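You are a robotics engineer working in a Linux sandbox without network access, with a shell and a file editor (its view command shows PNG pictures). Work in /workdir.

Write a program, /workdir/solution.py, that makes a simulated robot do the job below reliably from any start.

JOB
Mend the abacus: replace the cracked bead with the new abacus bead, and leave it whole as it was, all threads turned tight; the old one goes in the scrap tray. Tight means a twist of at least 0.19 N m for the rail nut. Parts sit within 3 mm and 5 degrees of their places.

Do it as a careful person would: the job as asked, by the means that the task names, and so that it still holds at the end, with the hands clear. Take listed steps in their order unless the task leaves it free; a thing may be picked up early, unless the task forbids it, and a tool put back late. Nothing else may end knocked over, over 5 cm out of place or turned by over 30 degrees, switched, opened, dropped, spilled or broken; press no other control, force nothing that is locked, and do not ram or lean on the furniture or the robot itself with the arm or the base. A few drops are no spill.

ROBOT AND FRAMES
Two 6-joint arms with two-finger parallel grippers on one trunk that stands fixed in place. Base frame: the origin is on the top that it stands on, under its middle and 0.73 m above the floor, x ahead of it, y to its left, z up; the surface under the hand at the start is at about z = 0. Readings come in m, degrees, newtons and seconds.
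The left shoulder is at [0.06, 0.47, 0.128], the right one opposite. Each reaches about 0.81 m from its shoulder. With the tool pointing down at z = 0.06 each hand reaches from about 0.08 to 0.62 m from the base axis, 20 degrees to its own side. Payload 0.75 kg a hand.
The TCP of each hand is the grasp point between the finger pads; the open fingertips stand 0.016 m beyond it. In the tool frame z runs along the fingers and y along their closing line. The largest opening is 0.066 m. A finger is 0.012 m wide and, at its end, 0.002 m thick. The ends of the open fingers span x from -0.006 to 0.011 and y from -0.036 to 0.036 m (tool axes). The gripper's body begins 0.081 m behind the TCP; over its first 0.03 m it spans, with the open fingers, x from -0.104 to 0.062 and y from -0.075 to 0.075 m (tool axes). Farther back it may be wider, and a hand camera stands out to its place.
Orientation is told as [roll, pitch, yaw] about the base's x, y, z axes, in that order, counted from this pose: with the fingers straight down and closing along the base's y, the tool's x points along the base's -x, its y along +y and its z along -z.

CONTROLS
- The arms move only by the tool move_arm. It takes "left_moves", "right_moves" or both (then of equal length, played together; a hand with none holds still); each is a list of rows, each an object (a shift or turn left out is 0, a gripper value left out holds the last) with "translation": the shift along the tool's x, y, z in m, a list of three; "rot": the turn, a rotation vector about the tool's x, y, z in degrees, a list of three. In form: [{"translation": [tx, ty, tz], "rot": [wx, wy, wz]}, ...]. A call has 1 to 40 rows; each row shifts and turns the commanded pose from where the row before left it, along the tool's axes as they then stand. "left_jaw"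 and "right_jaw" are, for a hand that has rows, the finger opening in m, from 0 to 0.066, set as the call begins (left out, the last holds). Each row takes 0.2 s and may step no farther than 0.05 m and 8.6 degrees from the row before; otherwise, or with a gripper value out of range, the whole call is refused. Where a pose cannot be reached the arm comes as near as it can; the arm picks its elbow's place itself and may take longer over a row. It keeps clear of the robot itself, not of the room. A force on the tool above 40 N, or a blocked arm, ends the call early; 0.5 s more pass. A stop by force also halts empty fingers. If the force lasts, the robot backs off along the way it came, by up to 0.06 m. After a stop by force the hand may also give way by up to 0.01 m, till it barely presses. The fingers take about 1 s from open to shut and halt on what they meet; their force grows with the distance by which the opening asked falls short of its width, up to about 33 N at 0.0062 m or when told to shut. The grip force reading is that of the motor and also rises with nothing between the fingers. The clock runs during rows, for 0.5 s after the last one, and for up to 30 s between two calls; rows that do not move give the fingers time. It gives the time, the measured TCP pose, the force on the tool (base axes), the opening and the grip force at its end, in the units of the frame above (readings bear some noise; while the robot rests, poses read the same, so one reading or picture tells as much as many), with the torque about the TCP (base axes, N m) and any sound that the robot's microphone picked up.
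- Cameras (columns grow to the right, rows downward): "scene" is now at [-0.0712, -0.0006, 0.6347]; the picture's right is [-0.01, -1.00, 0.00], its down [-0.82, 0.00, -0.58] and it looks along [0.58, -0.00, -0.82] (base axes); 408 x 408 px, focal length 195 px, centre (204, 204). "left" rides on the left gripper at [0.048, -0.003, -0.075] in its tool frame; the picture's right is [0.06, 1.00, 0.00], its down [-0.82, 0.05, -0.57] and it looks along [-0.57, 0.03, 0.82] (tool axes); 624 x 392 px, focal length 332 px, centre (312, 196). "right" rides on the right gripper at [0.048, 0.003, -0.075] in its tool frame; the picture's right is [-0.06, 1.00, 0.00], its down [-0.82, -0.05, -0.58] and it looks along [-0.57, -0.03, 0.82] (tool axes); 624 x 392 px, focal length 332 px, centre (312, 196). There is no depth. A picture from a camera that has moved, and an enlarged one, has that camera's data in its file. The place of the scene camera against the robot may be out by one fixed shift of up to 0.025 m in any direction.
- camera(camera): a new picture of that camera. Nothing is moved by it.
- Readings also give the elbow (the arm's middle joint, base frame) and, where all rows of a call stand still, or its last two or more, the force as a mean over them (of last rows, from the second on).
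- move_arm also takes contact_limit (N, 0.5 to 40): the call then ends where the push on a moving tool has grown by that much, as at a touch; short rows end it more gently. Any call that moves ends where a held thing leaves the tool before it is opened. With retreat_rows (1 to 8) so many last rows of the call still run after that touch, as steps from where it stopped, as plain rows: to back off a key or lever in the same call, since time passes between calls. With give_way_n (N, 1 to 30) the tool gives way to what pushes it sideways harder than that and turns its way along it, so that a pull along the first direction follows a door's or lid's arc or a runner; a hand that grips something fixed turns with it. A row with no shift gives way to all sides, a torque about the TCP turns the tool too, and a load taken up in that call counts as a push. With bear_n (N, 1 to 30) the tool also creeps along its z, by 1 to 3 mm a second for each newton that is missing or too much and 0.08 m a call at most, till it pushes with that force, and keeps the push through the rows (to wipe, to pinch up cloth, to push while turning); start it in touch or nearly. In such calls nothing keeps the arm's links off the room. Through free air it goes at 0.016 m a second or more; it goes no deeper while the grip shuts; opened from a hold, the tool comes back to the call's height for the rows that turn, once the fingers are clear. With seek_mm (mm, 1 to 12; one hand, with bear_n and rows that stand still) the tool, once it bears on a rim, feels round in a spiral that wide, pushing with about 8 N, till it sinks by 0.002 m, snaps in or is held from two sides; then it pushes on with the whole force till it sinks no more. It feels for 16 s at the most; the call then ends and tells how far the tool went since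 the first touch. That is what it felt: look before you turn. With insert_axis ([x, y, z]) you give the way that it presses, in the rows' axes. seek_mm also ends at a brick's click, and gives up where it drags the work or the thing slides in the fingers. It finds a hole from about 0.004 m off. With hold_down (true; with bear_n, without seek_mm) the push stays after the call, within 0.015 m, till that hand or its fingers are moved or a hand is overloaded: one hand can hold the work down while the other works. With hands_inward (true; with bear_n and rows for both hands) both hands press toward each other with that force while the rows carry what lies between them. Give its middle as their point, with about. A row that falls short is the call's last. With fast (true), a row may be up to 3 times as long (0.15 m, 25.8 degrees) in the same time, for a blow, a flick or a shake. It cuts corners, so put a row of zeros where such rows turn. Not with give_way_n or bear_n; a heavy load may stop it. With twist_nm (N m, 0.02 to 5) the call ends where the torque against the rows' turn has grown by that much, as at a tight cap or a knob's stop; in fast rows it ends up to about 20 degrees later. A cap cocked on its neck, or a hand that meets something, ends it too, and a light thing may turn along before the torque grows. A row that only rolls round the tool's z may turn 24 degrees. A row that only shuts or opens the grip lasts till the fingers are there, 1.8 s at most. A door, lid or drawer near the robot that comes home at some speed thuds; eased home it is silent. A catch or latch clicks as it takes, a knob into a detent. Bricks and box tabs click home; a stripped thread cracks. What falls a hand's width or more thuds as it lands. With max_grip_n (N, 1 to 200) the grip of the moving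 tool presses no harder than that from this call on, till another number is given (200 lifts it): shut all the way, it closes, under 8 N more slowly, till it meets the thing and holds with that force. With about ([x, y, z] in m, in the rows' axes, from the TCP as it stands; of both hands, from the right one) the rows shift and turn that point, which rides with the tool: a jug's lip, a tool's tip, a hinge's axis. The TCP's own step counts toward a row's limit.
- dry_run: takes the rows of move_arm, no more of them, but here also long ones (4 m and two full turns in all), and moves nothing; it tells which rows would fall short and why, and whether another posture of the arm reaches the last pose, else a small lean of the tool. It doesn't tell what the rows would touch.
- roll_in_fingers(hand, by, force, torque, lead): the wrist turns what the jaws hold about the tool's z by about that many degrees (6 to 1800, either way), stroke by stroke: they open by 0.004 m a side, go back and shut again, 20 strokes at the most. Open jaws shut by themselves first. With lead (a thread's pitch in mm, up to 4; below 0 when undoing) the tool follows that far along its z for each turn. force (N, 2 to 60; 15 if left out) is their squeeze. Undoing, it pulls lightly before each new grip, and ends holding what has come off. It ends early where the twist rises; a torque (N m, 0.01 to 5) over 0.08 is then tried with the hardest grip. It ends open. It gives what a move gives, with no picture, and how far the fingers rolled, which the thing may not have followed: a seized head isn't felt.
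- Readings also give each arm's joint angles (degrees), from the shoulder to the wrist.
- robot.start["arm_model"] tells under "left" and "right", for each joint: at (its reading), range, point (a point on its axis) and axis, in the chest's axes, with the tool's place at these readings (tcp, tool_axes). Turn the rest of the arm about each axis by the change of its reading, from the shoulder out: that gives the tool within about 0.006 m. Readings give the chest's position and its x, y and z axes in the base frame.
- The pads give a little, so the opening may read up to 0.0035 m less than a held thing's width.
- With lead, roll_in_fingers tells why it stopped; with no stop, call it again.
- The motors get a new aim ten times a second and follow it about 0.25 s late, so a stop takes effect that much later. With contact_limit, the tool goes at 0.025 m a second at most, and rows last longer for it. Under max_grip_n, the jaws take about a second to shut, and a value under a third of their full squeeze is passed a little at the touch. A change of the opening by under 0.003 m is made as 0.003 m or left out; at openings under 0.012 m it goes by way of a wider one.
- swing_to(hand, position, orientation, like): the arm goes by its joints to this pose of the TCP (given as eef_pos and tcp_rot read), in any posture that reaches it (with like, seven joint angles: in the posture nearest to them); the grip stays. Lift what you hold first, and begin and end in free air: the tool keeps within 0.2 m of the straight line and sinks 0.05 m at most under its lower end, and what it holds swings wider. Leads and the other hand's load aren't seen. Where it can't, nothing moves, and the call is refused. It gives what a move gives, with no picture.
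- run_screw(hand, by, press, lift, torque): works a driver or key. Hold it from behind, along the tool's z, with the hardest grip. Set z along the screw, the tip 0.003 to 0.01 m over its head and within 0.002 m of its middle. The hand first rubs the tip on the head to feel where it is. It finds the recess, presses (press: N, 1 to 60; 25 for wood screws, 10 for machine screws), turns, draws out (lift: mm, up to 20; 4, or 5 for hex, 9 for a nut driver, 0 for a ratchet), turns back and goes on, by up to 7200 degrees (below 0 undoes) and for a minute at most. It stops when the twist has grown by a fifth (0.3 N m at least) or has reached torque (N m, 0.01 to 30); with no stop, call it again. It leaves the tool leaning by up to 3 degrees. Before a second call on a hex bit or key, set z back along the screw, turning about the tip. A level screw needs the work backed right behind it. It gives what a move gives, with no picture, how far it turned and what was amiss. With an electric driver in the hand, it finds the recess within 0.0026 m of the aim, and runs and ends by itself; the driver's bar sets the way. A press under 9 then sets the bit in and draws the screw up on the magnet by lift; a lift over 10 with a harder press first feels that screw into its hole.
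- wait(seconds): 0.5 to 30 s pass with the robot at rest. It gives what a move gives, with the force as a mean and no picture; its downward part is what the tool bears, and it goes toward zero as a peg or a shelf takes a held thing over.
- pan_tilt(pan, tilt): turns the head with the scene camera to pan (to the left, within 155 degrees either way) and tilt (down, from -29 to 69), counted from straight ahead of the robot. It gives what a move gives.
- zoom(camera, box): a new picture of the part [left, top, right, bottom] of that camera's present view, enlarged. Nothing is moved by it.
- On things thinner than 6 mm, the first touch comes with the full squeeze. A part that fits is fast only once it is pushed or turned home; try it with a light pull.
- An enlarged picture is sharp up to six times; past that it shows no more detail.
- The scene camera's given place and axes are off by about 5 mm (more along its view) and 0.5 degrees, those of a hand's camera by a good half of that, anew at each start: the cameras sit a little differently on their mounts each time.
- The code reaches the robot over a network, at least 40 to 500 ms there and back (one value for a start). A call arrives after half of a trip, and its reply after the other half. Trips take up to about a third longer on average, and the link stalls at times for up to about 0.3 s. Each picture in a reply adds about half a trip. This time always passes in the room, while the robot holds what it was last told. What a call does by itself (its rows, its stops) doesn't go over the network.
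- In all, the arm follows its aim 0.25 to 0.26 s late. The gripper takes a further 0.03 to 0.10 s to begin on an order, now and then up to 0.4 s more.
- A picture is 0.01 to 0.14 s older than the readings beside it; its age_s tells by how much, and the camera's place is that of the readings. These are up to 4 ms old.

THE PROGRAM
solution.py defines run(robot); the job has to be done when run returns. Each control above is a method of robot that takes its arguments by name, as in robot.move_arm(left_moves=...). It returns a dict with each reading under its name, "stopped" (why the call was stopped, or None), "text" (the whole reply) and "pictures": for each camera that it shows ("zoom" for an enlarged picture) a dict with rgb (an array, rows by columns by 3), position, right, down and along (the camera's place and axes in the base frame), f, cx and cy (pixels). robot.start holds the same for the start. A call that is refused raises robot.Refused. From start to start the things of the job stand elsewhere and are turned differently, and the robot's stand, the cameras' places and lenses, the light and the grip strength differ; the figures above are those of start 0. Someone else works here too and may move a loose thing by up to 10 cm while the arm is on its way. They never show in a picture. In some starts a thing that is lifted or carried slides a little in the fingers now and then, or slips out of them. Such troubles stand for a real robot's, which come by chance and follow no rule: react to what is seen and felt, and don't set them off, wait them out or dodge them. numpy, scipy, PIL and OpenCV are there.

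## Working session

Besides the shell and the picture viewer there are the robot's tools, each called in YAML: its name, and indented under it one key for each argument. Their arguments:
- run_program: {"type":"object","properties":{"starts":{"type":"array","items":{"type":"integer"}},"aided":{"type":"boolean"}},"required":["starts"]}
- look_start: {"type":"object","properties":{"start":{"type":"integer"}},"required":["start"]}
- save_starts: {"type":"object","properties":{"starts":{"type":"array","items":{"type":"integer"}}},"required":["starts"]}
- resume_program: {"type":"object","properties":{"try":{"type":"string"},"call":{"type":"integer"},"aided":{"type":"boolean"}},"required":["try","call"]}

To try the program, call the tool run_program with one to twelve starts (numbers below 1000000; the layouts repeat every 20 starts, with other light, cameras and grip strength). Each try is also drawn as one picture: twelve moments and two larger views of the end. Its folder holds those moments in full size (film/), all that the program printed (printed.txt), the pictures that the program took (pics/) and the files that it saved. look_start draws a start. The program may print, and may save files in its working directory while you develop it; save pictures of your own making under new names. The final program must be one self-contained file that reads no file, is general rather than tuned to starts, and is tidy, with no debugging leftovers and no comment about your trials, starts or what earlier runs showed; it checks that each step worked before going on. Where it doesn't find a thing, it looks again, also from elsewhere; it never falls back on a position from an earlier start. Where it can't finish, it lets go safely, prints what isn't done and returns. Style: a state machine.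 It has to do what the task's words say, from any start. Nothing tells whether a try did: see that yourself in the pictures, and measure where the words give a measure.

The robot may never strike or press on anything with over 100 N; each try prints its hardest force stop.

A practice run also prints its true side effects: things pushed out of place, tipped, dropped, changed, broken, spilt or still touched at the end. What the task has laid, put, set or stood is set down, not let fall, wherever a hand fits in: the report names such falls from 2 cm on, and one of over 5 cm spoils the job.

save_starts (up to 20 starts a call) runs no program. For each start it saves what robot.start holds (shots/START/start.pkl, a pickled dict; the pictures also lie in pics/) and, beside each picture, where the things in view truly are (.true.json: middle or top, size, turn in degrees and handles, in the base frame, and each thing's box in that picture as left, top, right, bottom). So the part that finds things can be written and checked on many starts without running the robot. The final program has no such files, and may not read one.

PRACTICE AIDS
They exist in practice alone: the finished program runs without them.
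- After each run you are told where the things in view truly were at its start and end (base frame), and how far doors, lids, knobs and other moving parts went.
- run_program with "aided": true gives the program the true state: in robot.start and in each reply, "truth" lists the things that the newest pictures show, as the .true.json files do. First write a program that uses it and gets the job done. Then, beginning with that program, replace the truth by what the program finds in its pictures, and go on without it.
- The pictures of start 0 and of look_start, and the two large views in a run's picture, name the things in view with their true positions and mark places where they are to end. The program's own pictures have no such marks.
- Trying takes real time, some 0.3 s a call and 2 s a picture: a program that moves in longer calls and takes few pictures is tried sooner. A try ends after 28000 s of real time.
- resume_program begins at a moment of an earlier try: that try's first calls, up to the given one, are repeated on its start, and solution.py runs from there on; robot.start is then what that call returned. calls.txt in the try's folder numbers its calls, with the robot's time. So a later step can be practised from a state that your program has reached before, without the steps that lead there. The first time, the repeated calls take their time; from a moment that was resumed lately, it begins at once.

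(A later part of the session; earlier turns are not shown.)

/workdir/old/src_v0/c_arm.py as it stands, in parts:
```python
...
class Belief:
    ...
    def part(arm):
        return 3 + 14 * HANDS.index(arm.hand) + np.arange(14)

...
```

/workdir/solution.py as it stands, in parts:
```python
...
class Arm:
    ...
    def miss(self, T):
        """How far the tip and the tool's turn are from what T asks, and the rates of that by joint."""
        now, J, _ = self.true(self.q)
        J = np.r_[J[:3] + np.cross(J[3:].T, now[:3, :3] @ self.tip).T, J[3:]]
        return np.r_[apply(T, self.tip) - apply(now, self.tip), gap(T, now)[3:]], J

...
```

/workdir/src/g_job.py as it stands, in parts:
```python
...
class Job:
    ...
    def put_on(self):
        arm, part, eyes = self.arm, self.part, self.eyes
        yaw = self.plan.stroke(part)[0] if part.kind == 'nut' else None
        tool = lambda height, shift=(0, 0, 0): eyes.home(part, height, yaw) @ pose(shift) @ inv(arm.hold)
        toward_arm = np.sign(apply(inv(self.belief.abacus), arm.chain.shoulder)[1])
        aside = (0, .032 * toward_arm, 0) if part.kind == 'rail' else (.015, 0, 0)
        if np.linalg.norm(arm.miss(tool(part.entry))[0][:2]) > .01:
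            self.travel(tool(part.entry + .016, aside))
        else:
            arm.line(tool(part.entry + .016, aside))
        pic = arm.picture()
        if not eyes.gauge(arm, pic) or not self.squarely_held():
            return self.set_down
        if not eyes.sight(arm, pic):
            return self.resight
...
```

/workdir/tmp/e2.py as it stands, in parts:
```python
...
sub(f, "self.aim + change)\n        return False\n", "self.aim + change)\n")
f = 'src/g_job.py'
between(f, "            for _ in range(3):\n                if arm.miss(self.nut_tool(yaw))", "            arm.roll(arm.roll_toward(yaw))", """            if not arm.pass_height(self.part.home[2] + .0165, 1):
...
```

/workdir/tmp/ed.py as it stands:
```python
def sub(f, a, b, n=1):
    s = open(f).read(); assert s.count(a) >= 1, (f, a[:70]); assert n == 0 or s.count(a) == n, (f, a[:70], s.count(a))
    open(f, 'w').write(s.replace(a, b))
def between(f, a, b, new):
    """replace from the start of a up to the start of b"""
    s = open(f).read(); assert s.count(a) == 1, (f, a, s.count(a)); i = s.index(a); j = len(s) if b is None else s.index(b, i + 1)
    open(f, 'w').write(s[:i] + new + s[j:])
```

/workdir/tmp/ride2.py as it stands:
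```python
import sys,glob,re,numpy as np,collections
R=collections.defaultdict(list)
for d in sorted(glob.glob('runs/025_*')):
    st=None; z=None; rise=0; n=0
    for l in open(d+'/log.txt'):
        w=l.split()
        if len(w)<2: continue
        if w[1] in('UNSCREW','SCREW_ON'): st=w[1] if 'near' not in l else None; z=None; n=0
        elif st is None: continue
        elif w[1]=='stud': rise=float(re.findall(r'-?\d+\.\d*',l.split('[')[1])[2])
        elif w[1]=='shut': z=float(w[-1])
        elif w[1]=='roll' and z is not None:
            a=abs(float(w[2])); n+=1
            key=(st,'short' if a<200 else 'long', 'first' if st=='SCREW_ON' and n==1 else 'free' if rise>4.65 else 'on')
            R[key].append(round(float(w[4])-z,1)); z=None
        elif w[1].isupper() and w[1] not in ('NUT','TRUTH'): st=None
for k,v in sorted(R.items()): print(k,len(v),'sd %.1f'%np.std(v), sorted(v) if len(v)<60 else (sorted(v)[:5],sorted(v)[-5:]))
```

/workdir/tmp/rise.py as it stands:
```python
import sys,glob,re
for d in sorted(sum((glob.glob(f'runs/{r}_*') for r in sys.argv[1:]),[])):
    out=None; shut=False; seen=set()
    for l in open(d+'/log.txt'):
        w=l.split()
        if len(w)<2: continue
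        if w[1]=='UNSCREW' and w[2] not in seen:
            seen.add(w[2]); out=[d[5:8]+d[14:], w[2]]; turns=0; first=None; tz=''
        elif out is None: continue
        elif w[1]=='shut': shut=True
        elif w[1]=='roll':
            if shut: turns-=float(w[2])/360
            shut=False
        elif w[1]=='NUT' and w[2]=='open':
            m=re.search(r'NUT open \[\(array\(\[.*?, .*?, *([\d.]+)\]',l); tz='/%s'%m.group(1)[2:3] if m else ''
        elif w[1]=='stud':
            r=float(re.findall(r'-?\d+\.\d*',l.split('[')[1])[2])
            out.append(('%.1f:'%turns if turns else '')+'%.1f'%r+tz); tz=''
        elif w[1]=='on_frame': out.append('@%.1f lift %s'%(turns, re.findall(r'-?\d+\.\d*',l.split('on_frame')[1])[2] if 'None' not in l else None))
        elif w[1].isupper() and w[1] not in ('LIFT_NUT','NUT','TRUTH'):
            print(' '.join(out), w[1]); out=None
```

```bash
cd /workdir; python3 tmp/rise.py 026; for r in runs/026_*; do echo $r cycles $(grep -c "CYCLE off" $r/log.txt) lifts $(grep -c LIFT_NUT $r/log.txt) search $(grep -c SEARCH $r/log.txt) setdown $(grep -c SET_DOWN $r/log.txt) phfail $(grep -c "pass_height failed" $r/log.txt); grep "STOP\|SEARCH\|TEXT" $r/log.txt | cut -c1-170; done; sed -i 's/runs\/025_\*/runs\/%s_*'"'"'%sys.argv[1]+'"'"'/' tmp/ride2.py; python3 tmp/ride2.py 026
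```

```text
026100 near -1.0 -0.8 0.8:-0.1 1.6:1.1 2.4:1.7 3.2:2.4 4.0:3.2 4.8:4.1 5.6:4.9 5.8:5.2 @6.2 lift 180.4 SET_DOWN
026100 far -0.4 -1.2 0.8:-0.7 1.5:0.5 2.3:1.4 3.1:1.9 3.8:2.9 4.6:3.5 5.4:4.2/6 6.1:4.9/6 @6.5 lift 176.54 CYCLE
026101 near -1.1 -1.1 0.8:-0.1 1.6:0.7 2.4:1.7 3.2:2.6 4.0:3.2 4.9:4.1 5.7:4.8 5.9:5.0 @6.2 lift 180.09 SET_DOWN
026101 far -0.6 -1.0 0.8:-0.2 1.5:0.9 2.3:1.4 3.1:2.2 3.8:3.1 4.6:3.6/5 5.4:4.6/6 5.9:5.2 @6.2 lift 184.05 CYCLE
026102 near -1.4 -1.2 0.8:-0.3 1.6:0.7 2.4:1.6 3.2:2.5 4.0:2.9 4.8:3.9 5.6:5.0 5.9:5.2 @6.2 lift 180.81 SET_DOWN
026102 far -0.7 -1.3 0.8:-1.0 1.5:0.2 2.3:1.0 3.1:1.9 3.8:2.6 4.6:3.3 5.3:4.5/6 6.1:5.0/6 @6.4 lift 182.04 CYCLE
026107 near -1.0 -1.0 0.8:-0.3 1.6:0.7 2.4:1.5 3.2:2.2 4.0:2.9 4.8:4.0 5.6:5.0 5.9:5.0 @6.3 lift 181.06 SET_DOWN
026107 far -0.7 -1.0 0.8:-0.5 1.5:0.7 2.3:1.7 3.1:2.2 3.8:2.9 4.6:3.8 5.4:4.5 5.9:5.0 @6.3 lift 178.2 CYCLE
026110 near -0.9 -1.0 0.8:-0.3 1.6:0.9 2.4:1.5 3.2:2.2 4.0:3.2 4.8:3.9 5.6:4.9 5.9:5.4 @6.3 lift 180.57 SET_DOWN
026110 far -0.2 -0.9 0.8:-0.6 1.5:0.7 2.3:1.2 3.1:1.8 3.8:2.6 4.6:3.6 5.4:4.0/6 6.1:5.1/6 @6.5 lift 177.26 CYCLE
026115 near -1.0 -0.9 0.8:-0.1 1.6:0.9 2.4:1.6 3.2:2.4 4.1:3.1 4.9:4.1 5.7:4.8 5.9:5.3 @6.2 lift 179.21 SET_DOWN
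026115 far -1.1 -1.2 0.8:-0.6 1.5:0.4 2.3:1.2 3.1:2.1 3.8:2.7 4.6:3.4 5.4:4.3/6 6.2:5.0/6 @6.5 lift 180.47 CYCLE
026116 near -0.8 -0.8 0.8:-0.1 1.6:0.7 2.4:1.5 3.2:2.6 4.0:3.3 4.9:4.3 5.7:5.0 5.8:5.0 @6.1 lift 180.87 SET_DOWN
026116 far -0.7 -1.2 0.8:-0.6 1.5:0.3 2.3:1.4 3.1:2.0 3.8:2.7 4.6:3.4 5.4:4.3/6 6.1:5.0/6 @6.5 lift 179.95 CYCLE
026117 near -0.8 -0.8 0.8:-0.0 1.6:0.7 2.4:1.4 3.2:2.5 4.0:3.1 4.8:3.9 5.6:4.9 5.9:5.0 @6.3 lift 178.84 SET_DOWN
026117 far -0.5 -1.0 0.8:-0.5 1.5:0.6 2.3:1.4 3.1:2.2 3.8:2.7 4.6:3.7 5.4:4.3/6 6.1:5.1/6 @6.4 lift 180.79 CYCLE
026119 near -1.1 -0.8 0.8:-0.1 1.6:0.9 2.4:1.5 3.2:2.4 4.0:3.1 4.8:4.0 5.6:4.9 5.9:5.0 @6.2 lift 179.84 SET_DOWN
026119 far -0.3 -1.1 0.8:-0.5 1.5:0.2 2.3:1.2 3.1:1.8 3.8:2.6 4.6:3.6 5.4:4.4/6 6.1:5.0/6 @6.5 lift 182.87 CYCLE
026122 near -1.2 -1.0 0.8:-0.1 1.6:0.8 2.4:1.6 3.2:2.3 4.0:3.2 4.8:4.0 5.6:5.0 5.8:4.9 @6.2 lift 179.1 SET_DOWN
026122 far -0.7 -1.0 0.8:-0.3 1.5:0.6 2.3:1.4 3.1:2.1 3.8:2.9 4.6:3.7 5.3:4.2 6.1:5.0 @6.4 lift 181.14 CYCLE
runs/026_start100 cycles 4 lifts 5 search 2 setdown 3 phfail 0
  26.3 SEARCH new bead left
 142.5    STOP stopped in row 6 (left hand): the held thing left the tool; the commanded pose is now the measured one w 0.0
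 151.8 SEARCH near rail nut left
 288.6    TEXT left hand out of reach, approached as far as the arm can: row 21 (row 21: joint 6 at its end (1 is at the shoulder); short by 0.002 m and 5.0 degrees)
 299.8    TEXT left hand out of reach, approached as far as the arm can: row 1 (row 1: the arm is stretched; short by 0.001 m and 8.0 degrees)
 300.7    TEXT left hand out of reach, approached as far as the arm can: row 1 (row 1: joint 6 at its end (1 is at the shoulder); short by 0.001 m and 5.0 degrees)
 302.2    TEXT left hand out of reach, approached as far as the arm can: row 1 (row 1: joint 6 at its end (1 is at the shoulder); short by 0.001 m and 8.0 degrees)
 313.8    TEXT left hand out of reach, approached as far as the arm can: row 9 (row 9: joint 6 at its end (1 is at the shoulder); short by 0.002 m and 3.0 degrees)
 315.4    TEXT left hand out of reach, approached as far as the arm can: row 1 (row 1: joint 6 at its end (1 is at the shoulder); short by 0.002 m and 7.0 degrees)
 316.8    TEXT left hand out of reach, approached as far as the arm can: row 1 (row 1: joint 6 at its end (1 is at the shoulder); short by 0.002 m and 7.0 degrees)
 335.2    TEXT left hand out of reach, approached as far as the arm can: row 1 (row 1: joint 6 at its end (1 is at the shoulder); short by 0.004 m and 7.0 degrees)
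 336.8    TEXT left hand out of reach, approached as far as the arm can: row 1 (row 1: joint 6 at its end (1 is at the shoulder); short by 0.003 m and 7.0 degrees)
 338.2    TEXT left hand out of reach, approached as far as the arm can: row 1 (row 1: joint 6 at its end (1 is at the shoulder); short by 0.004 m and 8.0 degrees)
 357.6    TEXT left hand out of reach, approached as far as the arm can: row 1 (row 1: joint 6 at its end (1 is at the shoulder); short by 0.008 m and 7.0 degrees)
runs/026_start101 cycles 4 lifts 5 search 2 setdown 7 phfail 0
  24.4 SEARCH new bead left
 267.2    STOP stopped in row 8 (left hand): the held thing left the tool; the commanded pose is now the measured one w 0.0
 273.5 SEARCH far rail nut left
runs/026_start102 cycles 5 lifts 6 search 1 setdown 2 phfail 0
  24.2 SEARCH new bead left
runs/026_start107 cycles 5 lifts 6 search 1 setdown 3 phfail 0
  25.3 SEARCH new bead left
 583.1    TEXT left hand out of reach, approached as far as the arm can: row 21 (row 21: joint 6 at its end (1 is at the shoulder); short by 0.0 m and 6.0 degrees)
runs/026_start110 cycles 4 lifts 5 search 1 setdown 3 phfail 0
  24.4 SEARCH new bead left
runs/026_start115 cycles 4 lifts 5 search 1 setdown 3 phfail 0
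  28.9 SEARCH new bead left
 308.9    TEXT left hand out of reach, approached as far as the arm can: row 22 (row 22: joint 6 at its end (1 is at the shoulder); short by 0.001 m and 6.0 degrees)
runs/026_start116 cycles 5 lifts 6 search 1 setdown 3 phfail 0
  26.4 SEARCH new bead left
runs/026_start117 cycles 4 lifts 5 search 1 setdown 2 phfail 0
  26.9 SEARCH new bead left
 443.0    TEXT left hand out of reach, approached as far as the arm can: row 22 (row 22: joint 6 at its end (1 is at the shoulder); short by 0.001 m and 6.0 degrees)
runs/026_start119 cycles 5 lifts 6 search 1 setdown 5 phfail 1
  24.6 SEARCH new bead left
 355.9    TEXT left hand out of reach, approached as far as the arm can: row 22 (row 22: joint 6 at its end (1 is at the shoulder); short by 0.001 m and 6.0 degrees)
 366.1    STOP stopped in row 11 (left hand): the arm was blocked (hand on something outside); the commanded pose is now the measured one w 0.0226
runs/026_start122 cycles 5 lifts 6 search 1 setdown 1 phfail 0
  23.6 SEARCH new bead left
('SCREW_ON', 'long', 'first') 41 sd 0.9 [-1.6, -1.4, -1.2, -1.2, -1.2, -1.1, -0.9, -0.8, -0.8, -0.8, -0.7, -0.7, -0.5, -0.4, -0.4, -0.4, -0.4, -0.3, -0.2, -0.2, -0.1, -0.1, 0.0, 0.0, 0.0, 0.0, 0.1, 0.2, 0.2, 0.2, 0.3, 0.3, 0.6, 0.8, 1.1, 1.1, 1.4, 1.5, 1.6, 1.8, 2.9]
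('SCREW_ON', 'long', 'free') 3 sd 0.1 [-0.8, -0.8, -0.5]
('SCREW_ON', 'long', 'on') 56 sd 1.3 [-2.0, -1.8, -1.4, -1.4, -1.3, -1.1, -1.0, -1.0, -1.0, -1.0, -1.0, -0.8, -0.8, -0.7, -0.6, -0.5, -0.5, -0.5, -0.5, -0.4, -0.4, -0.4, -0.3, -0.3, -0.3, -0.2, -0.2, -0.2, -0.2, -0.2, -0.1, 0.0, 0.0, 0.0, 0.1, 0.2, 0.4, 0.4, 0.4, 0.5, 0.5, 0.6, 0.9, 0.9, 1.2, 1.8, 1.9, 2.0, 2.1, 2.2, 2.2, 2.2, 2.7, 3.0, 3.1, 4.4]
('UNSCREW', 'long', 'on') 168 sd 0.9 ([-1.5, -1.4, -1.3, -1.0, -1.0], [2.2, 2.7, 2.7, 3.0, 3.7])
('UNSCREW', 'short', 'free') 49 sd 1.3 [-1.3, -0.9, -0.6, -0.5, -0.5, -0.3, -0.3, -0.3, -0.3, 0.0, 0.0, 0.0, 0.1, 0.1, 0.1, 0.1, 0.1, 0.1, 0.1, 0.2, 0.2, 0.3, 0.5, 0.5, 0.6, 0.6, 0.6, 0.6, 0.7, 0.7, 0.7, 0.7, 0.8, 0.9, 1.0, 1.0, 1.1, 1.6, 1.6, 1.9, 1.9, 2.0, 2.3, 2.4, 3.8, 3.8, 3.9, 4.0, 4.6]
('UNSCREW', 'short', 'on') 9 sd 0.4 [-0.1, 0.2, 0.2, 0.3, 0.3, 0.5, 0.8, 1.0, 1.2]
```

```bash
cd /workdir; python3 - <<'E'
import sys; sys.path.insert(0,'tmp')
from ed import *
sub('src/g_job.py',"if np.linalg.norm(arm.miss(tool(part.entry))[0][:2]) > .01:","if np.linalg.norm(arm.miss(tool(part.entry))[0] * (1, 1, 0, 0, 0, .02)) > .01:")
E
mkdir -p tmp/src_027; cp src/[a-g]_*.py tmp/src_027/; ./build.sh; wc solution.py; sed -n 1,40p solution.py; grep -n -i "truth\|open(\|pickle\|imwrite\|debug\|trial\|start [0-9]" solution.py | grep -v "arm.open\|def open\|swing_open"
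```

```text
  2014  12877 104083 solution.py
"""Mend the abacus: take off its nuts, its rail and the beads over the cracked one, swap that bead, and build it up again.

Shapes of the abacus and its parts are fitted to the pictures of the hand cameras, which also tells how each hand truly
lies against its readings. `Job`, at the end of the file, is the state machine."""
from itertools import product

import cv2
import numpy as np
from scipy import ndimage
from scipy.spatial.transform import Rotation

# ---------------------------------------------------------------- poses
UP = np.array([0, 0, 1.])


def pose(p=(0, 0, 0), R=None):
    T = np.eye(4)
    T[:3, 3] = p
    if R is not None:
        T[:3, :3] = R
    return T


def inv(T):
    return pose(-T[:3, :3].T @ T[:3, 3], T[:3, :3].T)


def apply(T, X):
    return np.asarray(X, float) @ T[:3, :3].T + T[:3, 3]


def rot(v):
    return cv2.Rodrigues(np.asarray(v, float))[0]


def rotvec(R):
    return Rotation.from_matrix(R).as_rotvec()


def unit(v):
```

run_program:
  starts: [124,125,126,127,128,129,130,131,132,133,134,135]

```text
start 124: the program ran to its end; ended at 867 s after 578 calls; force stops 0; side effects: none; picture: runs/027_start124/film.png
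truly, at the start (base frame, m): abacus bead middle [0.288, 0.068, 0.033], turned -90.0 degrees; abacus bead middle [0.288, 0.034, 0.033], turned -90.0 degrees; abacus bead middle [0.288, 0.0, 0.033], turned -90.0 degrees; abacus bead middle [0.288, -0.034, 0.033], turned -90.0 degrees; abacus bead middle [0.288, -0.068, 0.033], turned -90.0 degrees; abacus beam middle [0.288, 0.0, 0.059], turned -90.0 degrees; abacus bead middle [0.288, 0.068, 0.074], turned -90.0 degrees; abacus bead middle [0.288, 0.068, 0.091], turned -90.0 degrees; abacus bead middle [0.288, 0.068, 0.108], turned -90.0 degrees; abacus bead middle [0.288, 0.068, 0.125], turned -90.0 degrees; abacus bead middle [0.288, 0.034, 0.074], turned -90.0 degrees; abacus bead middle [0.288, 0.034, 0.091], turned -90.0 degrees; abacus bead middle [0.288, 0.034, 0.108], turned -90.0 degrees; abacus bead middle [0.288, 0.034, 0.125], turned -90.0 degrees; abacus bead middle [0.288, 0.0, 0.074], turned -90.0 degrees; abacus bead middle [0.13, -0.023, 0.009], turned -77.0 degrees
truly, at the end (base frame, m): abacus bead middle [0.288, 0.069, 0.033], turned -90.0 degrees; abacus bead middle [0.288, 0.035, 0.033], turned -90.0 degrees; abacus bead middle [0.288, 0.001, 0.033], turned -90.0 degrees; abacus bead middle [0.288, -0.033, 0.033], turned -90.0 degrees; abacus bead middle [0.287, -0.067, 0.033], turned -90.0 degrees; abacus beam middle [0.288, 0.001, 0.059], turned -90.0 degrees; abacus bead middle [0.288, 0.069, 0.074], turned -90.0 degrees; abacus bead middle [0.288, 0.069, 0.091], turned -90.0 degrees; abacus bead middle [0.288, 0.068, 0.108], turned -90.0 degrees; abacus bead middle [0.288, 0.068, 0.125], turned -90.0 degrees; abacus bead middle [0.288, 0.034, 0.074], turned -90.0 degrees; abacus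 bead middle [0.288, 0.034, 0.091], turned -90.0 degrees; abacus bead middle [0.288, 0.034, 0.108], turned -90.0 degrees; abacus bead middle [0.288, 0.034, 0.125], turned -90.0 degrees; abacus bead middle [0.288, 0.001, 0.074], turned -90.0 degrees; abacus bead middle [0.288, 0.001, 0.091], turned -45.0 degrees
The abacus is mended, its nuts held against 0.38 and 0.37 N m, and the cracked bead is in the scrap tray.

start 125: the program ran to its end; ended at 868 s after 542 calls; force stops 0; side effects: none; picture: runs/027_start125/film.png
truly, at the start (base frame, m): abacus bead middle [0.338, 0.218, 0.033], turned -90.0 degrees; abacus bead middle [0.338, 0.184, 0.033], turned -90.0 degrees; abacus bead middle [0.338, 0.15, 0.033], turned -90.0 degrees; abacus bead middle [0.338, 0.116, 0.033], turned -90.0 degrees; abacus bead middle [0.338, 0.082, 0.033], turned -90.0 degrees; abacus beam middle [0.338, 0.15, 0.059], turned -90.0 degrees; abacus bead middle [0.338, 0.218, 0.074], turned -90.0 degrees; abacus bead middle [0.338, 0.218, 0.091], turned -90.0 degrees; abacus bead middle [0.338, 0.218, 0.108], turned -90.0 degrees; abacus bead middle [0.338, 0.218, 0.125], turned -90.0 degrees; abacus bead middle [0.338, 0.184, 0.074], turned -90.0 degrees; abacus bead middle [0.338, 0.184, 0.091], turned -90.0 degrees; abacus bead middle [0.338, 0.184, 0.108], turned -90.0 degrees; abacus bead middle [0.338, 0.184, 0.125], turned -90.0 degrees; abacus bead middle [0.338, 0.15, 0.074], turned -90.0 degrees; abacus bead middle [0.248, 0.188, 0.009], turned -62.0 degrees
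truly, at the end (base frame, m): abacus bead middle [0.338, 0.219, 0.033], turned -90.0 degrees; abacus bead middle [0.338, 0.185, 0.033], turned -90.0 degrees; abacus bead middle [0.338, 0.151, 0.033], turned -90.0 degrees; abacus bead middle [0.338, 0.116, 0.033], turned -90.0 degrees; abacus bead middle [0.338, 0.082, 0.033], turned -90.0 degrees; abacus beam middle [0.338, 0.15, 0.059], turned -90.0 degrees; abacus bead middle [0.338, 0.218, 0.074], turned -90.0 degrees; abacus bead middle [0.338, 0.218, 0.091], turned -90.0 degrees; abacus bead middle [0.338, 0.218, 0.108], turned -90.0 degrees; abacus bead middle [0.338, 0.218, 0.125], turned -90.0 degrees; abacus bead middle [0.338, 0.184, 0.074], turned -90.0 degrees; abacus bead middle [0.338, 0.184, 0.091], turned -90.0 degrees; abacus bead middle [0.338, 0.184, 0.108], turned -90.0 degrees; abacus bead middle [0.338, 0.184, 0.125], turned -90.0 degrees; abacus bead middle [0.338, 0.15, 0.074], turned -90.0 degrees; abacus bead middle [0.338, 0.15, 0.091], turned 9.0 degrees
The abacus is mended, its nuts held against 0.46 and 0.49 N m, and the cracked bead is in the scrap tray.

start 126: the program ran to its end; ended at 959 s after 557 calls; force stops 0; side effects: none; picture: runs/027_start126/film.png
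truly, at the start (base frame, m): abacus beam middle [0.238, 0.1, 0.059], turned -90.0 degrees; abacus rail middle [0.238, 0.1, 0.156], turned -90.0 degrees; rail nut middle [0.238, 0.196, 0.17], turned -90.0 degrees; rail nut middle [0.238, 0.004, 0.17], turned -90.0 degrees; soroban scrap top [0.274, -0.142, 0.004], turned -155.0 degrees; leaflet middle [0.499, 0.278, 0.133], turned -98.0 degrees; abacus frame middle [0.238, 0.1, 0.091], turned -90.0 degrees; scrap tray middle [0.274, -0.142, 0.013], turned -155.0 degrees
truly, at the end (base frame, m): abacus beam middle [0.238, 0.099, 0.059], turned -90.0 degrees; abacus bead middle [0.238, 0.167, 0.125], turned -90.0 degrees; abacus bead middle [0.238, 0.133, 0.125], turned -90.0 degrees; abacus bead middle [0.238, 0.099, 0.125], turned -128.0 degrees; abacus bead middle [0.238, 0.065, 0.125], turned -90.0 degrees; abacus bead middle [0.238, 0.031, 0.125], turned -90.0 degrees; abacus rail middle [0.239, 0.099, 0.156], turned -90.0 degrees; rail nut middle [0.238, 0.196, 0.17], turned -152.0 degrees; rail nut middle [0.206, 0.119, 0.02], turned -79.0 degrees; cracked bead middle [0.268, -0.143, 0.013], turned -68.0 degrees; soroban scrap top [0.275, -0.141, 0.004], turned -155.0 degrees; leaflet middle [0.499, 0.278, 0.133], turned -98.0 degrees; abacus frame middle [0.238, 0.1, 0.091], turned -90.0 degrees; scrap tray middle [0.275, -0.141, 0.013], turned -155.0 degrees
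Interrupted in lift_nut (far rail nut): stopped in row 1 (left hand): the held thing left the tool
Interrupted in lift_nut (far rail nut): stopped in row 6 (left hand): the held thing left the tool
Interrupted in set_down (far rail nut): stopped in row 8 (left hand): the held thing left the tool
Not done: the far rail nut was not found within reach; the far rail nut is not in its place.

start 127: the program ran to its end; ended at 698 s after 364 calls; force stops 5, the hardest at 40 N; side effects: none; picture: runs/027_start127/film.png
truly, at the start (base frame, m): abacus bead middle [0.338, 0.168, 0.033], turned -90.0 degrees; abacus bead middle [0.338, 0.134, 0.033], turned -90.0 degrees; abacus bead middle [0.338, 0.1, 0.033], turned -90.0 degrees; abacus bead middle [0.338, 0.066, 0.033], turned -90.0 degrees; abacus bead middle [0.338, 0.032, 0.033], turned -90.0 degrees; abacus beam middle [0.338, 0.1, 0.059], turned -90.0 degrees; abacus bead middle [0.338, 0.168, 0.074], turned -90.0 degrees; abacus bead middle [0.338, 0.168, 0.091], turned -90.0 degrees; abacus bead middle [0.338, 0.168, 0.108], turned -90.0 degrees; abacus bead middle [0.338, 0.168, 0.125], turned -90.0 degrees; abacus bead middle [0.338, 0.134, 0.074], turned -90.0 degrees; abacus bead middle [0.338, 0.134, 0.091], turned -90.0 degrees; abacus bead middle [0.338, 0.134, 0.108], turned -90.0 degrees; abacus bead middle [0.338, 0.134, 0.125], turned -90.0 degrees; abacus bead middle [0.338, 0.1, 0.074], turned -90.0 degrees; abacus bead middle [0.434, -0.113, 0.009], turned -146.0 degrees
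truly, at the end (base frame, m): abacus bead middle [0.338, 0.167, 0.033], turned -90.0 degrees; abacus bead middle [0.338, 0.133, 0.033], turned -90.0 degrees; abacus beam middle [0.337, 0.099, 0.059], turned -90.0 degrees; abacus bead middle [0.338, 0.167, 0.108], turned -89.0 degrees; abacus bead middle [0.338, 0.167, 0.125], turned -88.0 degrees; abacus bead middle [0.338, 0.133, 0.074], turned -89.0 degrees; abacus bead middle [0.338, 0.133, 0.091], turned -89.0 degrees; abacus bead middle [0.338, 0.133, 0.108], turned -89.0 degrees; abacus bead middle [0.338, 0.133, 0.125], turned -89.0 degrees; abacus bead middle [0.434, -0.113, 0.009], turned -146.0 degrees; abacus bead middle [0.453, 0.142, 0.009], turned 0.0 degrees; abacus bead middle [0.513, 0.177, 0.009], turned -49.0 degrees; abacus bead middle [0.338, 0.065, 0.091], turned -90.0 degrees; abacus bead middle [0.338, 0.065, 0.108], turned -90.0 degrees; abacus bead middle [0.338, 0.065, 0.125], turned -90.0 degrees; abacus bead middle [0.338, 0.031, 0.074], turned -90.0 degrees
Interrupted in set_down (bead): stopped in row 24 (left hand): the held thing left the tool
Interrupted in take_off (cracked bead): stopped in row 12 (left hand): the held thing left the tool
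Interrupted in pick_up (cracked bead): stopped in row 6 (left hand): the force on the tool passed its limit at 40 N (the readings are from after the stop)
Interrupted in pick_up (cracked bead): stopped in row 27 (left hand): the force on the tool passed its limit at 40 N (the readings are from after the stop)
Interrupted in pick_up (cracked bead): the hand did not arrive
Interrupted in pick_up (cracked bead): stopped in row 24 (left hand): the force on the tool passed its limit at 40 N (the readings are from after the stop)
Interrupted in pick_up (cracked bead): stopped in row 24 (left hand): the force on the tool passed its limit at 40 N (the readings are from after the stop)
Interrupted in pick_up (cracked bead): stopped in row 24 (left hand): the force on the tool passed its limit at 40 N (the readings are from after the stop)
Interrupted in pick_up (cracked bead): the hand did not arrive
Not done: there were too many attempts with the cracked bead; the new bead is not in its place; the bead is not in its place; the bead is not in its place; the rail is not in its place; the near rail nut is not in its place; the far rail nut is not in its place; the cracked bead is not in the scrap tray.

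start 128: the program ran to its end; ended at 841 s after 531 calls; force stops 0; side effects: none; picture: runs/027_start128/film.png
truly, at the start (base frame, m): abacus beam middle [0.238, 0.1, 0.059], turned -90.0 degrees; abacus bead middle [0.305, -0.063, 0.009], turned -145.0 degrees; abacus rail middle [0.238, 0.1, 0.156], turned -90.0 degrees; rail nut middle [0.238, 0.196, 0.17], turned -90.0 degrees; rail nut middle [0.238, 0.004, 0.17], turned -90.0 degrees; soroban scrap top [0.126, -0.12, 0.004], turned 146.0 degrees; abacus frame middle [0.238, 0.1, 0.091], turned -90.0 degrees; scrap tray middle [0.126, -0.12, 0.013], turned 146.0 degrees; leaflet middle [0.483, 0.392, 0.133], turned -86.0 degrees
truly, at the end (base frame, m): abacus bead middle [0.238, 0.168, 0.033], turned -90.0 degrees; abacus bead middle [0.238, 0.134, 0.033], turned -90.0 degrees; abacus bead middle [0.238, 0.1, 0.033], turned -90.0 degrees; abacus bead middle [0.238, 0.066, 0.033], turned -90.0 degrees; abacus bead middle [0.238, 0.032, 0.033], turned -90.0 degrees; abacus beam middle [0.238, 0.1, 0.059], turned -90.0 degrees; abacus bead middle [0.238, 0.168, 0.074], turned -90.0 degrees; abacus bead middle [0.238, 0.168, 0.091], turned -90.0 degrees; abacus bead middle [0.238, 0.168, 0.108], turned -90.0 degrees; abacus bead middle [0.238, 0.168, 0.125], turned -90.0 degrees; abacus bead middle [0.238, 0.134, 0.074], turned -90.0 degrees; abacus bead middle [0.238, 0.134, 0.091], turned -90.0 degrees; abacus bead middle [0.238, 0.134, 0.108], turned -90.0 degrees; abacus bead middle [0.238, 0.134, 0.125], turned -90.0 degrees; abacus bead middle [0.238, 0.1, 0.074], turned -88.0 degrees; abacus bead middle [0.238, 0.1, 0.091], turned 169.0 degrees
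The abacus is mended, its nuts held against 0.49 and 0.39 N m, and the cracked bead is in the scrap tray.

start 129: the program ran to its end; ended at 986 s after 692 calls; force stops 0; side effects: none; picture: runs/027_start129/film.png
truly, at the start (base frame, m): abacus beam middle [0.288, 0.0, 0.059], turned -90.0 degrees; abacus bead middle [0.288, 0.034, 0.125], turned -90.0 degrees; abacus bead middle [0.37, -0.146, 0.009], turned 126.0 degrees; abacus bead middle [0.288, 0.0, 0.125], turned -90.0 degrees; abacus rail middle [0.288, 0.0, 0.156], turned -90.0 degrees; rail nut middle [0.288, 0.096, 0.17], turned -90.0 degrees; rail nut middle [0.288, -0.096, 0.17], turned -90.0 degrees; soroban scrap top [0.283, -0.28, 0.004], turned -73.0 degrees; abacus frame middle [0.288, 0.0, 0.091], turned -90.0 degrees; scrap tray middle [0.283, -0.28, 0.013], turned -73.0 degrees; leaflet middle [0.488, 0.373, 0.133], turned -100.0 degrees
truly, at the end (base frame, m): abacus bead middle [0.289, 0.069, 0.033], turned -90.0 degrees; abacus bead middle [0.289, 0.035, 0.033], turned -90.0 degrees; abacus bead middle [0.288, 0.0, 0.033], turned -90.0 degrees; abacus bead middle [0.288, -0.034, 0.033], turned -90.0 degrees; abacus bead middle [0.288, -0.068, 0.033], turned -90.0 degrees; abacus beam middle [0.288, 0.0, 0.059], turned -90.0 degrees; abacus bead middle [0.288, 0.068, 0.074], turned -90.0 degrees; abacus bead middle [0.288, 0.068, 0.091], turned -90.0 degrees; abacus bead middle [0.288, 0.068, 0.108], turned -90.0 degrees; abacus bead middle [0.288, 0.068, 0.125], turned -90.0 degrees; abacus bead middle [0.288, 0.034, 0.074], turned -90.0 degrees; abacus bead middle [0.288, 0.034, 0.091], turned -90.0 degrees; abacus bead middle [0.288, 0.034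, 0.108], turned -90.0 degrees; abacus bead middle [0.288, 0.034, 0.125], turned -90.0 degrees; abacus bead middle [0.288, 0.0, 0.074], turned -90.0 degrees; abacus bead middle [0.289, 0.0, 0.091], turned 67.0 degrees
Interrupted in set_down (rail): stopped in row 6 (left hand): the held thing left the tool
Interrupted in set_down (bead): stopped in row 4 (left hand): the held thing left the tool
Interrupted in put_on (rail): stopped in row 13 (left hand): the held thing left the tool
The abacus is mended, its nuts held against 0.43 and 0.37 N m, and the cracked bead is in the scrap tray.

start 130: the program ran to its end; ended at 840 s after 616 calls; force stops 0; side effects: none; picture: runs/027_start130/film.png
truly, at the start (base frame, m): abacus bead middle [0.338, 0.168, 0.033], turned -90.0 degrees; abacus bead middle [0.338, 0.134, 0.033], turned -90.0 degrees; abacus bead middle [0.338, 0.1, 0.033], turned -90.0 degrees; abacus bead middle [0.338, 0.066, 0.033], turned -90.0 degrees; abacus bead middle [0.338, 0.032, 0.033], turned -90.0 degrees; abacus beam middle [0.338, 0.1, 0.059], turned -90.0 degrees; abacus bead middle [0.338, 0.168, 0.074], turned -90.0 degrees; abacus bead middle [0.338, 0.168, 0.091], turned -90.0 degrees; abacus bead middle [0.338, 0.168, 0.108], turned -90.0 degrees; abacus bead middle [0.338, 0.168, 0.125], turned -90.0 degrees; abacus bead middle [0.338, 0.134, 0.074], turned -90.0 degrees; abacus bead middle [0.338, 0.134, 0.091], turned -90.0 degrees; abacus bead middle [0.338, 0.134, 0.108], turned -90.0 degrees; abacus bead middle [0.338, 0.134, 0.125], turned -90.0 degrees; abacus bead middle [0.338, 0.1, 0.074], turned -90.0 degrees; abacus bead middle [0.451, -0.003, 0.009], turned -61.0 degrees
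truly, at the end (base frame, m): abacus bead middle [0.338, 0.168, 0.033], turned -90.0 degrees; abacus bead middle [0.338, 0.134, 0.033], turned -90.0 degrees; abacus bead middle [0.338, 0.1, 0.033], turned -90.0 degrees; abacus bead middle [0.338, 0.066, 0.033], turned -90.0 degrees; abacus bead middle [0.337, 0.031, 0.033], turned -90.0 degrees; abacus beam middle [0.338, 0.1, 0.059], turned -90.0 degrees; abacus bead middle [0.338, 0.168, 0.074], turned -90.0 degrees; abacus bead middle [0.338, 0.168, 0.091], turned -90.0 degrees; abacus bead middle [0.338, 0.168, 0.108], turned -90.0 degrees; abacus bead middle [0.338, 0.168, 0.125], turned -90.0 degrees; abacus bead middle [0.338, 0.134, 0.074], turned -90.0 degrees; abacus bead middle [0.338, 0.134, 0.091], turned -90.0 degrees; abacus bead middle [0.338, 0.134, 0.108], turned -90.0 degrees; abacus bead middle [0.338, 0.134, 0.125], turned -90.0 degrees; abacus bead middle [0.338, 0.1, 0.074], turned -90.0 degrees; abacus bead middle [0.338, 0.1, 0.091], turned -68.0 degrees
The abacus is mended, its nuts held against 0.48 and 0.48 N m, and the cracked bead is in the scrap tray.

start 131: the program ran to its end; ended at 883 s after 540 calls; force stops 0; side effects: none; picture: runs/027_start131/film.png
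truly, at the start (base frame, m): abacus bead middle [0.288, 0.168, 0.033], turned -90.0 degrees; abacus bead middle [0.288, 0.134, 0.033], turned -90.0 degrees; abacus bead middle [0.288, 0.1, 0.033], turned -90.0 degrees; abacus bead middle [0.288, 0.066, 0.033], turned -90.0 degrees; abacus bead middle [0.288, 0.032, 0.033], turned -90.0 degrees; abacus beam middle [0.288, 0.1, 0.059], turned -90.0 degrees; abacus bead middle [0.288, 0.168, 0.074], turned -90.0 degrees; abacus bead middle [0.288, 0.168, 0.091], turned -90.0 degrees; abacus bead middle [0.288, 0.168, 0.108], turned -90.0 degrees; abacus bead middle [0.288, 0.168, 0.125], turned -90.0 degrees; abacus bead middle [0.288, 0.134, 0.074], turned -90.0 degrees; abacus bead middle [0.288, 0.134, 0.091], turned -90.0 degrees; abacus bead middle [0.288, 0.134, 0.108], turned -90.0 degrees; abacus bead middle [0.288, 0.134, 0.125], turned -90.0 degrees; abacus bead middle [0.288, 0.1, 0.074], turned -90.0 degrees; abacus bead middle [0.192, 0.119, 0.009], turned -20.0 degrees
truly, at the end (base frame, m): abacus bead middle [0.288, 0.168, 0.033], turned -90.0 degrees; abacus bead middle [0.288, 0.134, 0.033], turned -90.0 degrees; abacus bead middle [0.288, 0.1, 0.033], turned -90.0 degrees; abacus bead middle [0.288, 0.066, 0.033], turned -90.0 degrees; abacus bead middle [0.287, 0.033, 0.033], turned -90.0 degrees; abacus beam middle [0.288, 0.1, 0.059], turned -90.0 degrees; abacus bead middle [0.288, 0.168, 0.074], turned -90.0 degrees; abacus bead middle [0.288, 0.168, 0.091], turned -90.0 degrees; abacus bead middle [0.288, 0.168, 0.108], turned -90.0 degrees; abacus bead middle [0.288, 0.169, 0.125], turned -90.0 degrees; abacus bead middle [0.288, 0.134, 0.074], turned -90.0 degrees; abacus bead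 middle [0.288, 0.134, 0.091], turned -90.0 degrees; abacus bead middle [0.288, 0.134, 0.108], turned -90.0 degrees; abacus bead middle [0.288, 0.134, 0.125], turned -90.0 degrees; abacus bead middle [0.288, 0.1, 0.074], turned -90.0 degrees; abacus bead middle [0.288, 0.1, 0.091], turned 67.0 degrees
The abacus is mended, its nuts held against 0.41 and 0.39 N m, and the cracked bead is in the scrap tray.

start 132: the program ran to its end; ended at 909 s after 610 calls; force stops 0; side effects: none; picture: runs/027_start132/film.png
truly, at the start (base frame, m): abacus beam middle [0.238, 0.05, 0.059], turned -90.0 degrees; abacus bead middle [0.14, -0.198, 0.009], turned -6.0 degrees; abacus rail middle [0.238, 0.05, 0.156], turned -90.0 degrees; rail nut middle [0.238, 0.146, 0.17], turned -90.0 degrees; rail nut middle [0.238, -0.046, 0.17], turned -90.0 degrees; soroban scrap top [0.302, -0.162, 0.004], turned -74.0 degrees; abacus frame middle [0.238, 0.05, 0.091], turned -90.0 degrees; scrap tray middle [0.302, -0.162, 0.013], turned -74.0 degrees; leaflet middle [0.546, 0.211, 0.133], turned -87.0 degrees
truly, at the end (base frame, m): abacus bead middle [0.238, 0.119, 0.033], turned -90.0 degrees; abacus bead middle [0.238, 0.085, 0.033], turned -90.0 degrees; abacus bead middle [0.238, 0.05, 0.033], turned -90.0 degrees; abacus bead middle [0.238, 0.016, 0.033], turned -90.0 degrees; abacus bead middle [0.238, -0.018, 0.033], turned -90.0 degrees; abacus beam middle [0.238, 0.051, 0.059], turned -90.0 degrees; abacus bead middle [0.238, 0.119, 0.074], turned -90.0 degrees; abacus bead middle [0.238, 0.119, 0.091], turned -90.0 degrees; abacus bead middle [0.238, 0.119, 0.108], turned -90.0 degrees; abacus bead middle [0.238, 0.119, 0.125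], turned -90.0 degrees; abacus bead middle [0.238, 0.085, 0.074], turned -90.0 degrees; abacus bead middle [0.238, 0.085, 0.091], turned -90.0 degrees; abacus bead middle [0.238, 0.085, 0.108], turned -90.0 degrees; abacus bead middle [0.238, 0.085, 0.125], turned -90.0 degrees; abacus bead middle [0.238, 0.051, 0.074], turned -90.0 degrees; abacus bead middle [0.238, 0.051, 0.091], turned 9.0 degrees
The abacus is mended, its nuts held against 0.39 and 0.38 N m, and the cracked bead is in the scrap tray.

start 133: the program ran to its end; ended at 990 s after 637 calls; force stops 0; side effects: none; picture: runs/027_start133/film.png
truly, at the start (base frame, m): abacus beam middle [0.288, 0.15, 0.059], turned -90.0 degrees; abacus bead middle [0.288, 0.218, 0.125], turned -90.0 degrees; abacus bead middle [0.265, -0.086, 0.009], turned -96.0 degrees; abacus rail middle [0.288, 0.15, 0.156], turned -90.0 degrees; rail nut middle [0.288, 0.246, 0.17], turned -90.0 degrees; rail nut middle [0.288, 0.054, 0.17], turned -90.0 degrees; soroban scrap top [0.367, -0.186, 0.004], turned -96.0 degrees; abacus frame middle [0.288, 0.15, 0.091], turned -90.0 degrees; scrap tray middle [0.367, -0.186, 0.013], turned -96.0 degrees; leaflet middle [0.487, 0.451, 0.133], turned -80.0 degrees
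truly, at the end (base frame, m): abacus bead middle [0.288, 0.219, 0.033], turned -90.0 degrees; abacus bead middle [0.288, 0.185, 0.033], turned -90.0 degrees; abacus bead middle [0.288, 0.151, 0.033], turned -90.0 degrees; abacus bead middle [0.288, 0.117, 0.033], turned -90.0 degrees; abacus bead middle [0.287, 0.083, 0.033], turned -90.0 degrees; abacus beam middle [0.288, 0.15, 0.059], turned -90.0 degrees; abacus bead middle [0.288, 0.218, 0.074], turned -90.0 degrees; abacus bead middle [0.288, 0.218, 0.091], turned -90.0 degrees; abacus bead middle [0.288, 0.218, 0.108], turned -90.0 degrees; abacus bead middle [0.288, 0.218, 0.125], turned -90.0 degrees; abacus bead middle [0.288, 0.184, 0.074], turned -90.0 degrees; abacus bead middle [0.288, 0.184, 0.091], turned -90.0 degrees; abacus bead middle [0.288, 0.184, 0.108], turned -90.0 degrees; abacus bead middle [0.288, 0.184, 0.125], turned -90.0 degrees; abacus bead middle [0.289, 0.15, 0.074], turned -90.0 degrees; abacus bead middle [0.288, 0.15, 0.091], turned -113.0 degrees
Interrupted in set_down (far rail nut): stopped in row 6 (left hand): the held thing left the tool
Interrupted in take_off (rail): stopped in row 7 (left hand): the held thing left the tool
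The abacus is mended, its nuts held against 0.46 and 0.47 N m, and the cracked bead is in the scrap tray.

start 134: the program ran to its end; ended at 984 s after 606 calls; force stops 0; side effects: none; picture: runs/027_start134/film.png
truly, at the start (base frame, m): abacus beam middle [0.188, 0.1, 0.059], turned -90.0 degrees; abacus bead middle [0.188, 0.134, 0.125], turned -90.0 degrees; abacus bead middle [0.1, -0.097, 0.009], turned 170.0 degrees; abacus bead middle [0.188, 0.1, 0.125], turned -90.0 degrees; abacus bead middle [0.188, 0.066, 0.125], turned -90.0 degrees; abacus rail middle [0.188, 0.1, 0.156], turned -90.0 degrees; rail nut middle [0.188, 0.196, 0.17], turned -90.0 degrees; rail nut middle [0.188, 0.004, 0.17], turned -90.0 degrees; soroban scrap top [0.333, -0.089, 0.004], turned -105.0 degrees; scrap tray middle [0.333, -0.089, 0.013], turned -105.0 degrees; abacus frame middle [0.188, 0.1, 0.091], turned -90.0 degrees; leaflet middle [0.482, 0.408, 0.133], turned -80.0 degrees
truly, at the end (base frame, m): abacus bead middle [0.189, 0.167, 0.033], turned -90.0 degrees; abacus bead middle [0.189, 0.133, 0.033], turned -90.0 degrees; abacus bead middle [0.188, 0.099, 0.033], turned -90.0 degrees; abacus bead middle [0.188, 0.065, 0.033], turned -90.0 degrees; abacus bead middle [0.188, 0.031, 0.033], turned -90.0 degrees; abacus beam middle [0.188, 0.099, 0.059], turned -90.0 degrees; abacus bead middle [0.188, 0.167, 0.074], turned -90.0 degrees; abacus bead middle [0.188, 0.167, 0.091], turned -90.0 degrees; abacus bead middle [0.188, 0.167, 0.108], turned -90.0 degrees; abacus bead middle [0.188, 0.167, 0.125], turned -90.0 degrees; abacus bead middle [0.188, 0.133, 0.074], turned -90.0 degrees; abacus bead middle [0.188,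 0.133, 0.091], turned -90.0 degrees; abacus bead middle [0.188, 0.133, 0.108], turned -90.0 degrees; abacus bead middle [0.188, 0.133, 0.125], turned -90.0 degrees; abacus bead middle [0.188, 0.099, 0.074], turned -90.0 degrees; abacus bead middle [0.188, 0.099, 0.091], turned 80.0 degrees
The abacus is mended, its nuts held against 0.41 and 0.44 N m, and the cracked bead is in the scrap tray.

start 135: the program ran to its end; ended at 1008 s after 599 calls; force stops 0; side effects: none; picture: runs/027_start135/film.png
truly, at the start (base frame, m): abacus bead middle [0.338, 0.168, 0.033], turned -90.0 degrees; abacus bead middle [0.338, 0.134, 0.033], turned -90.0 degrees; abacus bead middle [0.338, 0.1, 0.033], turned -90.0 degrees; abacus bead middle [0.338, 0.066, 0.033], turned -90.0 degrees; abacus bead middle [0.338, 0.032, 0.033], turned -90.0 degrees; abacus beam middle [0.338, 0.1, 0.059], turned -90.0 degrees; abacus bead middle [0.338, 0.168, 0.074], turned -90.0 degrees; abacus bead middle [0.338, 0.168, 0.091], turned -90.0 degrees; abacus bead middle [0.338, 0.168, 0.108], turned -90.0 degrees; abacus bead middle [0.338, 0.168, 0.125], turned -90.0 degrees; abacus bead middle [0.338, 0.134, 0.074], turned -90.0 degrees; abacus bead middle [0.338, 0.134, 0.091], turned -90.0 degrees; abacus bead middle [0.338, 0.134, 0.108], turned -90.0 degrees; abacus bead middle [0.338, 0.134, 0.125], turned -90.0 degrees; abacus bead middle [0.338, 0.1, 0.074], turned -90.0 degrees; abacus bead middle [0.39, -0.055, 0.009], turned 89.0 degrees
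truly, at the end (base frame, m): abacus bead middle [0.339, 0.167, 0.033], turned -90.0 degrees; abacus bead middle [0.338, 0.133, 0.033], turned -90.0 degrees; abacus bead middle [0.338, 0.099, 0.033], turned -90.0 degrees; abacus bead middle [0.338, 0.065, 0.033], turned -90.0 degrees; abacus bead middle [0.338, 0.031, 0.033], turned -90.0 degrees; abacus beam middle [0.338, 0.1, 0.059], turned -90.0 degrees; abacus bead middle [0.338, 0.167, 0.074], turned -90.0 degrees; abacus bead middle [0.338, 0.167, 0.091], turned -90.0 degrees; abacus bead middle [0.338, 0.167, 0.108], turned -90.0 degrees; abacus bead middle [0.338, 0.167, 0.125], turned -90.0 degrees; abacus bead middle [0.338, 0.133, 0.074], turned -90.0 degrees; abacus bead middle [0.338, 0.134, 0.091], turned -90.0 degrees; abacus bead middle [0.338, 0.134, 0.108], turned -90.0 degrees; abacus bead middle [0.338, 0.134, 0.125], turned -90.0 degrees; abacus bead middle [0.339, 0.1, 0.074], turned -91.0 degrees; abacus bead middle [0.339, 0.1, 0.091], turned -176.0 degrees
The abacus is mended, its nuts held against 0.39 and 0.50 N m, and the cracked bead is in the scrap tray.
```

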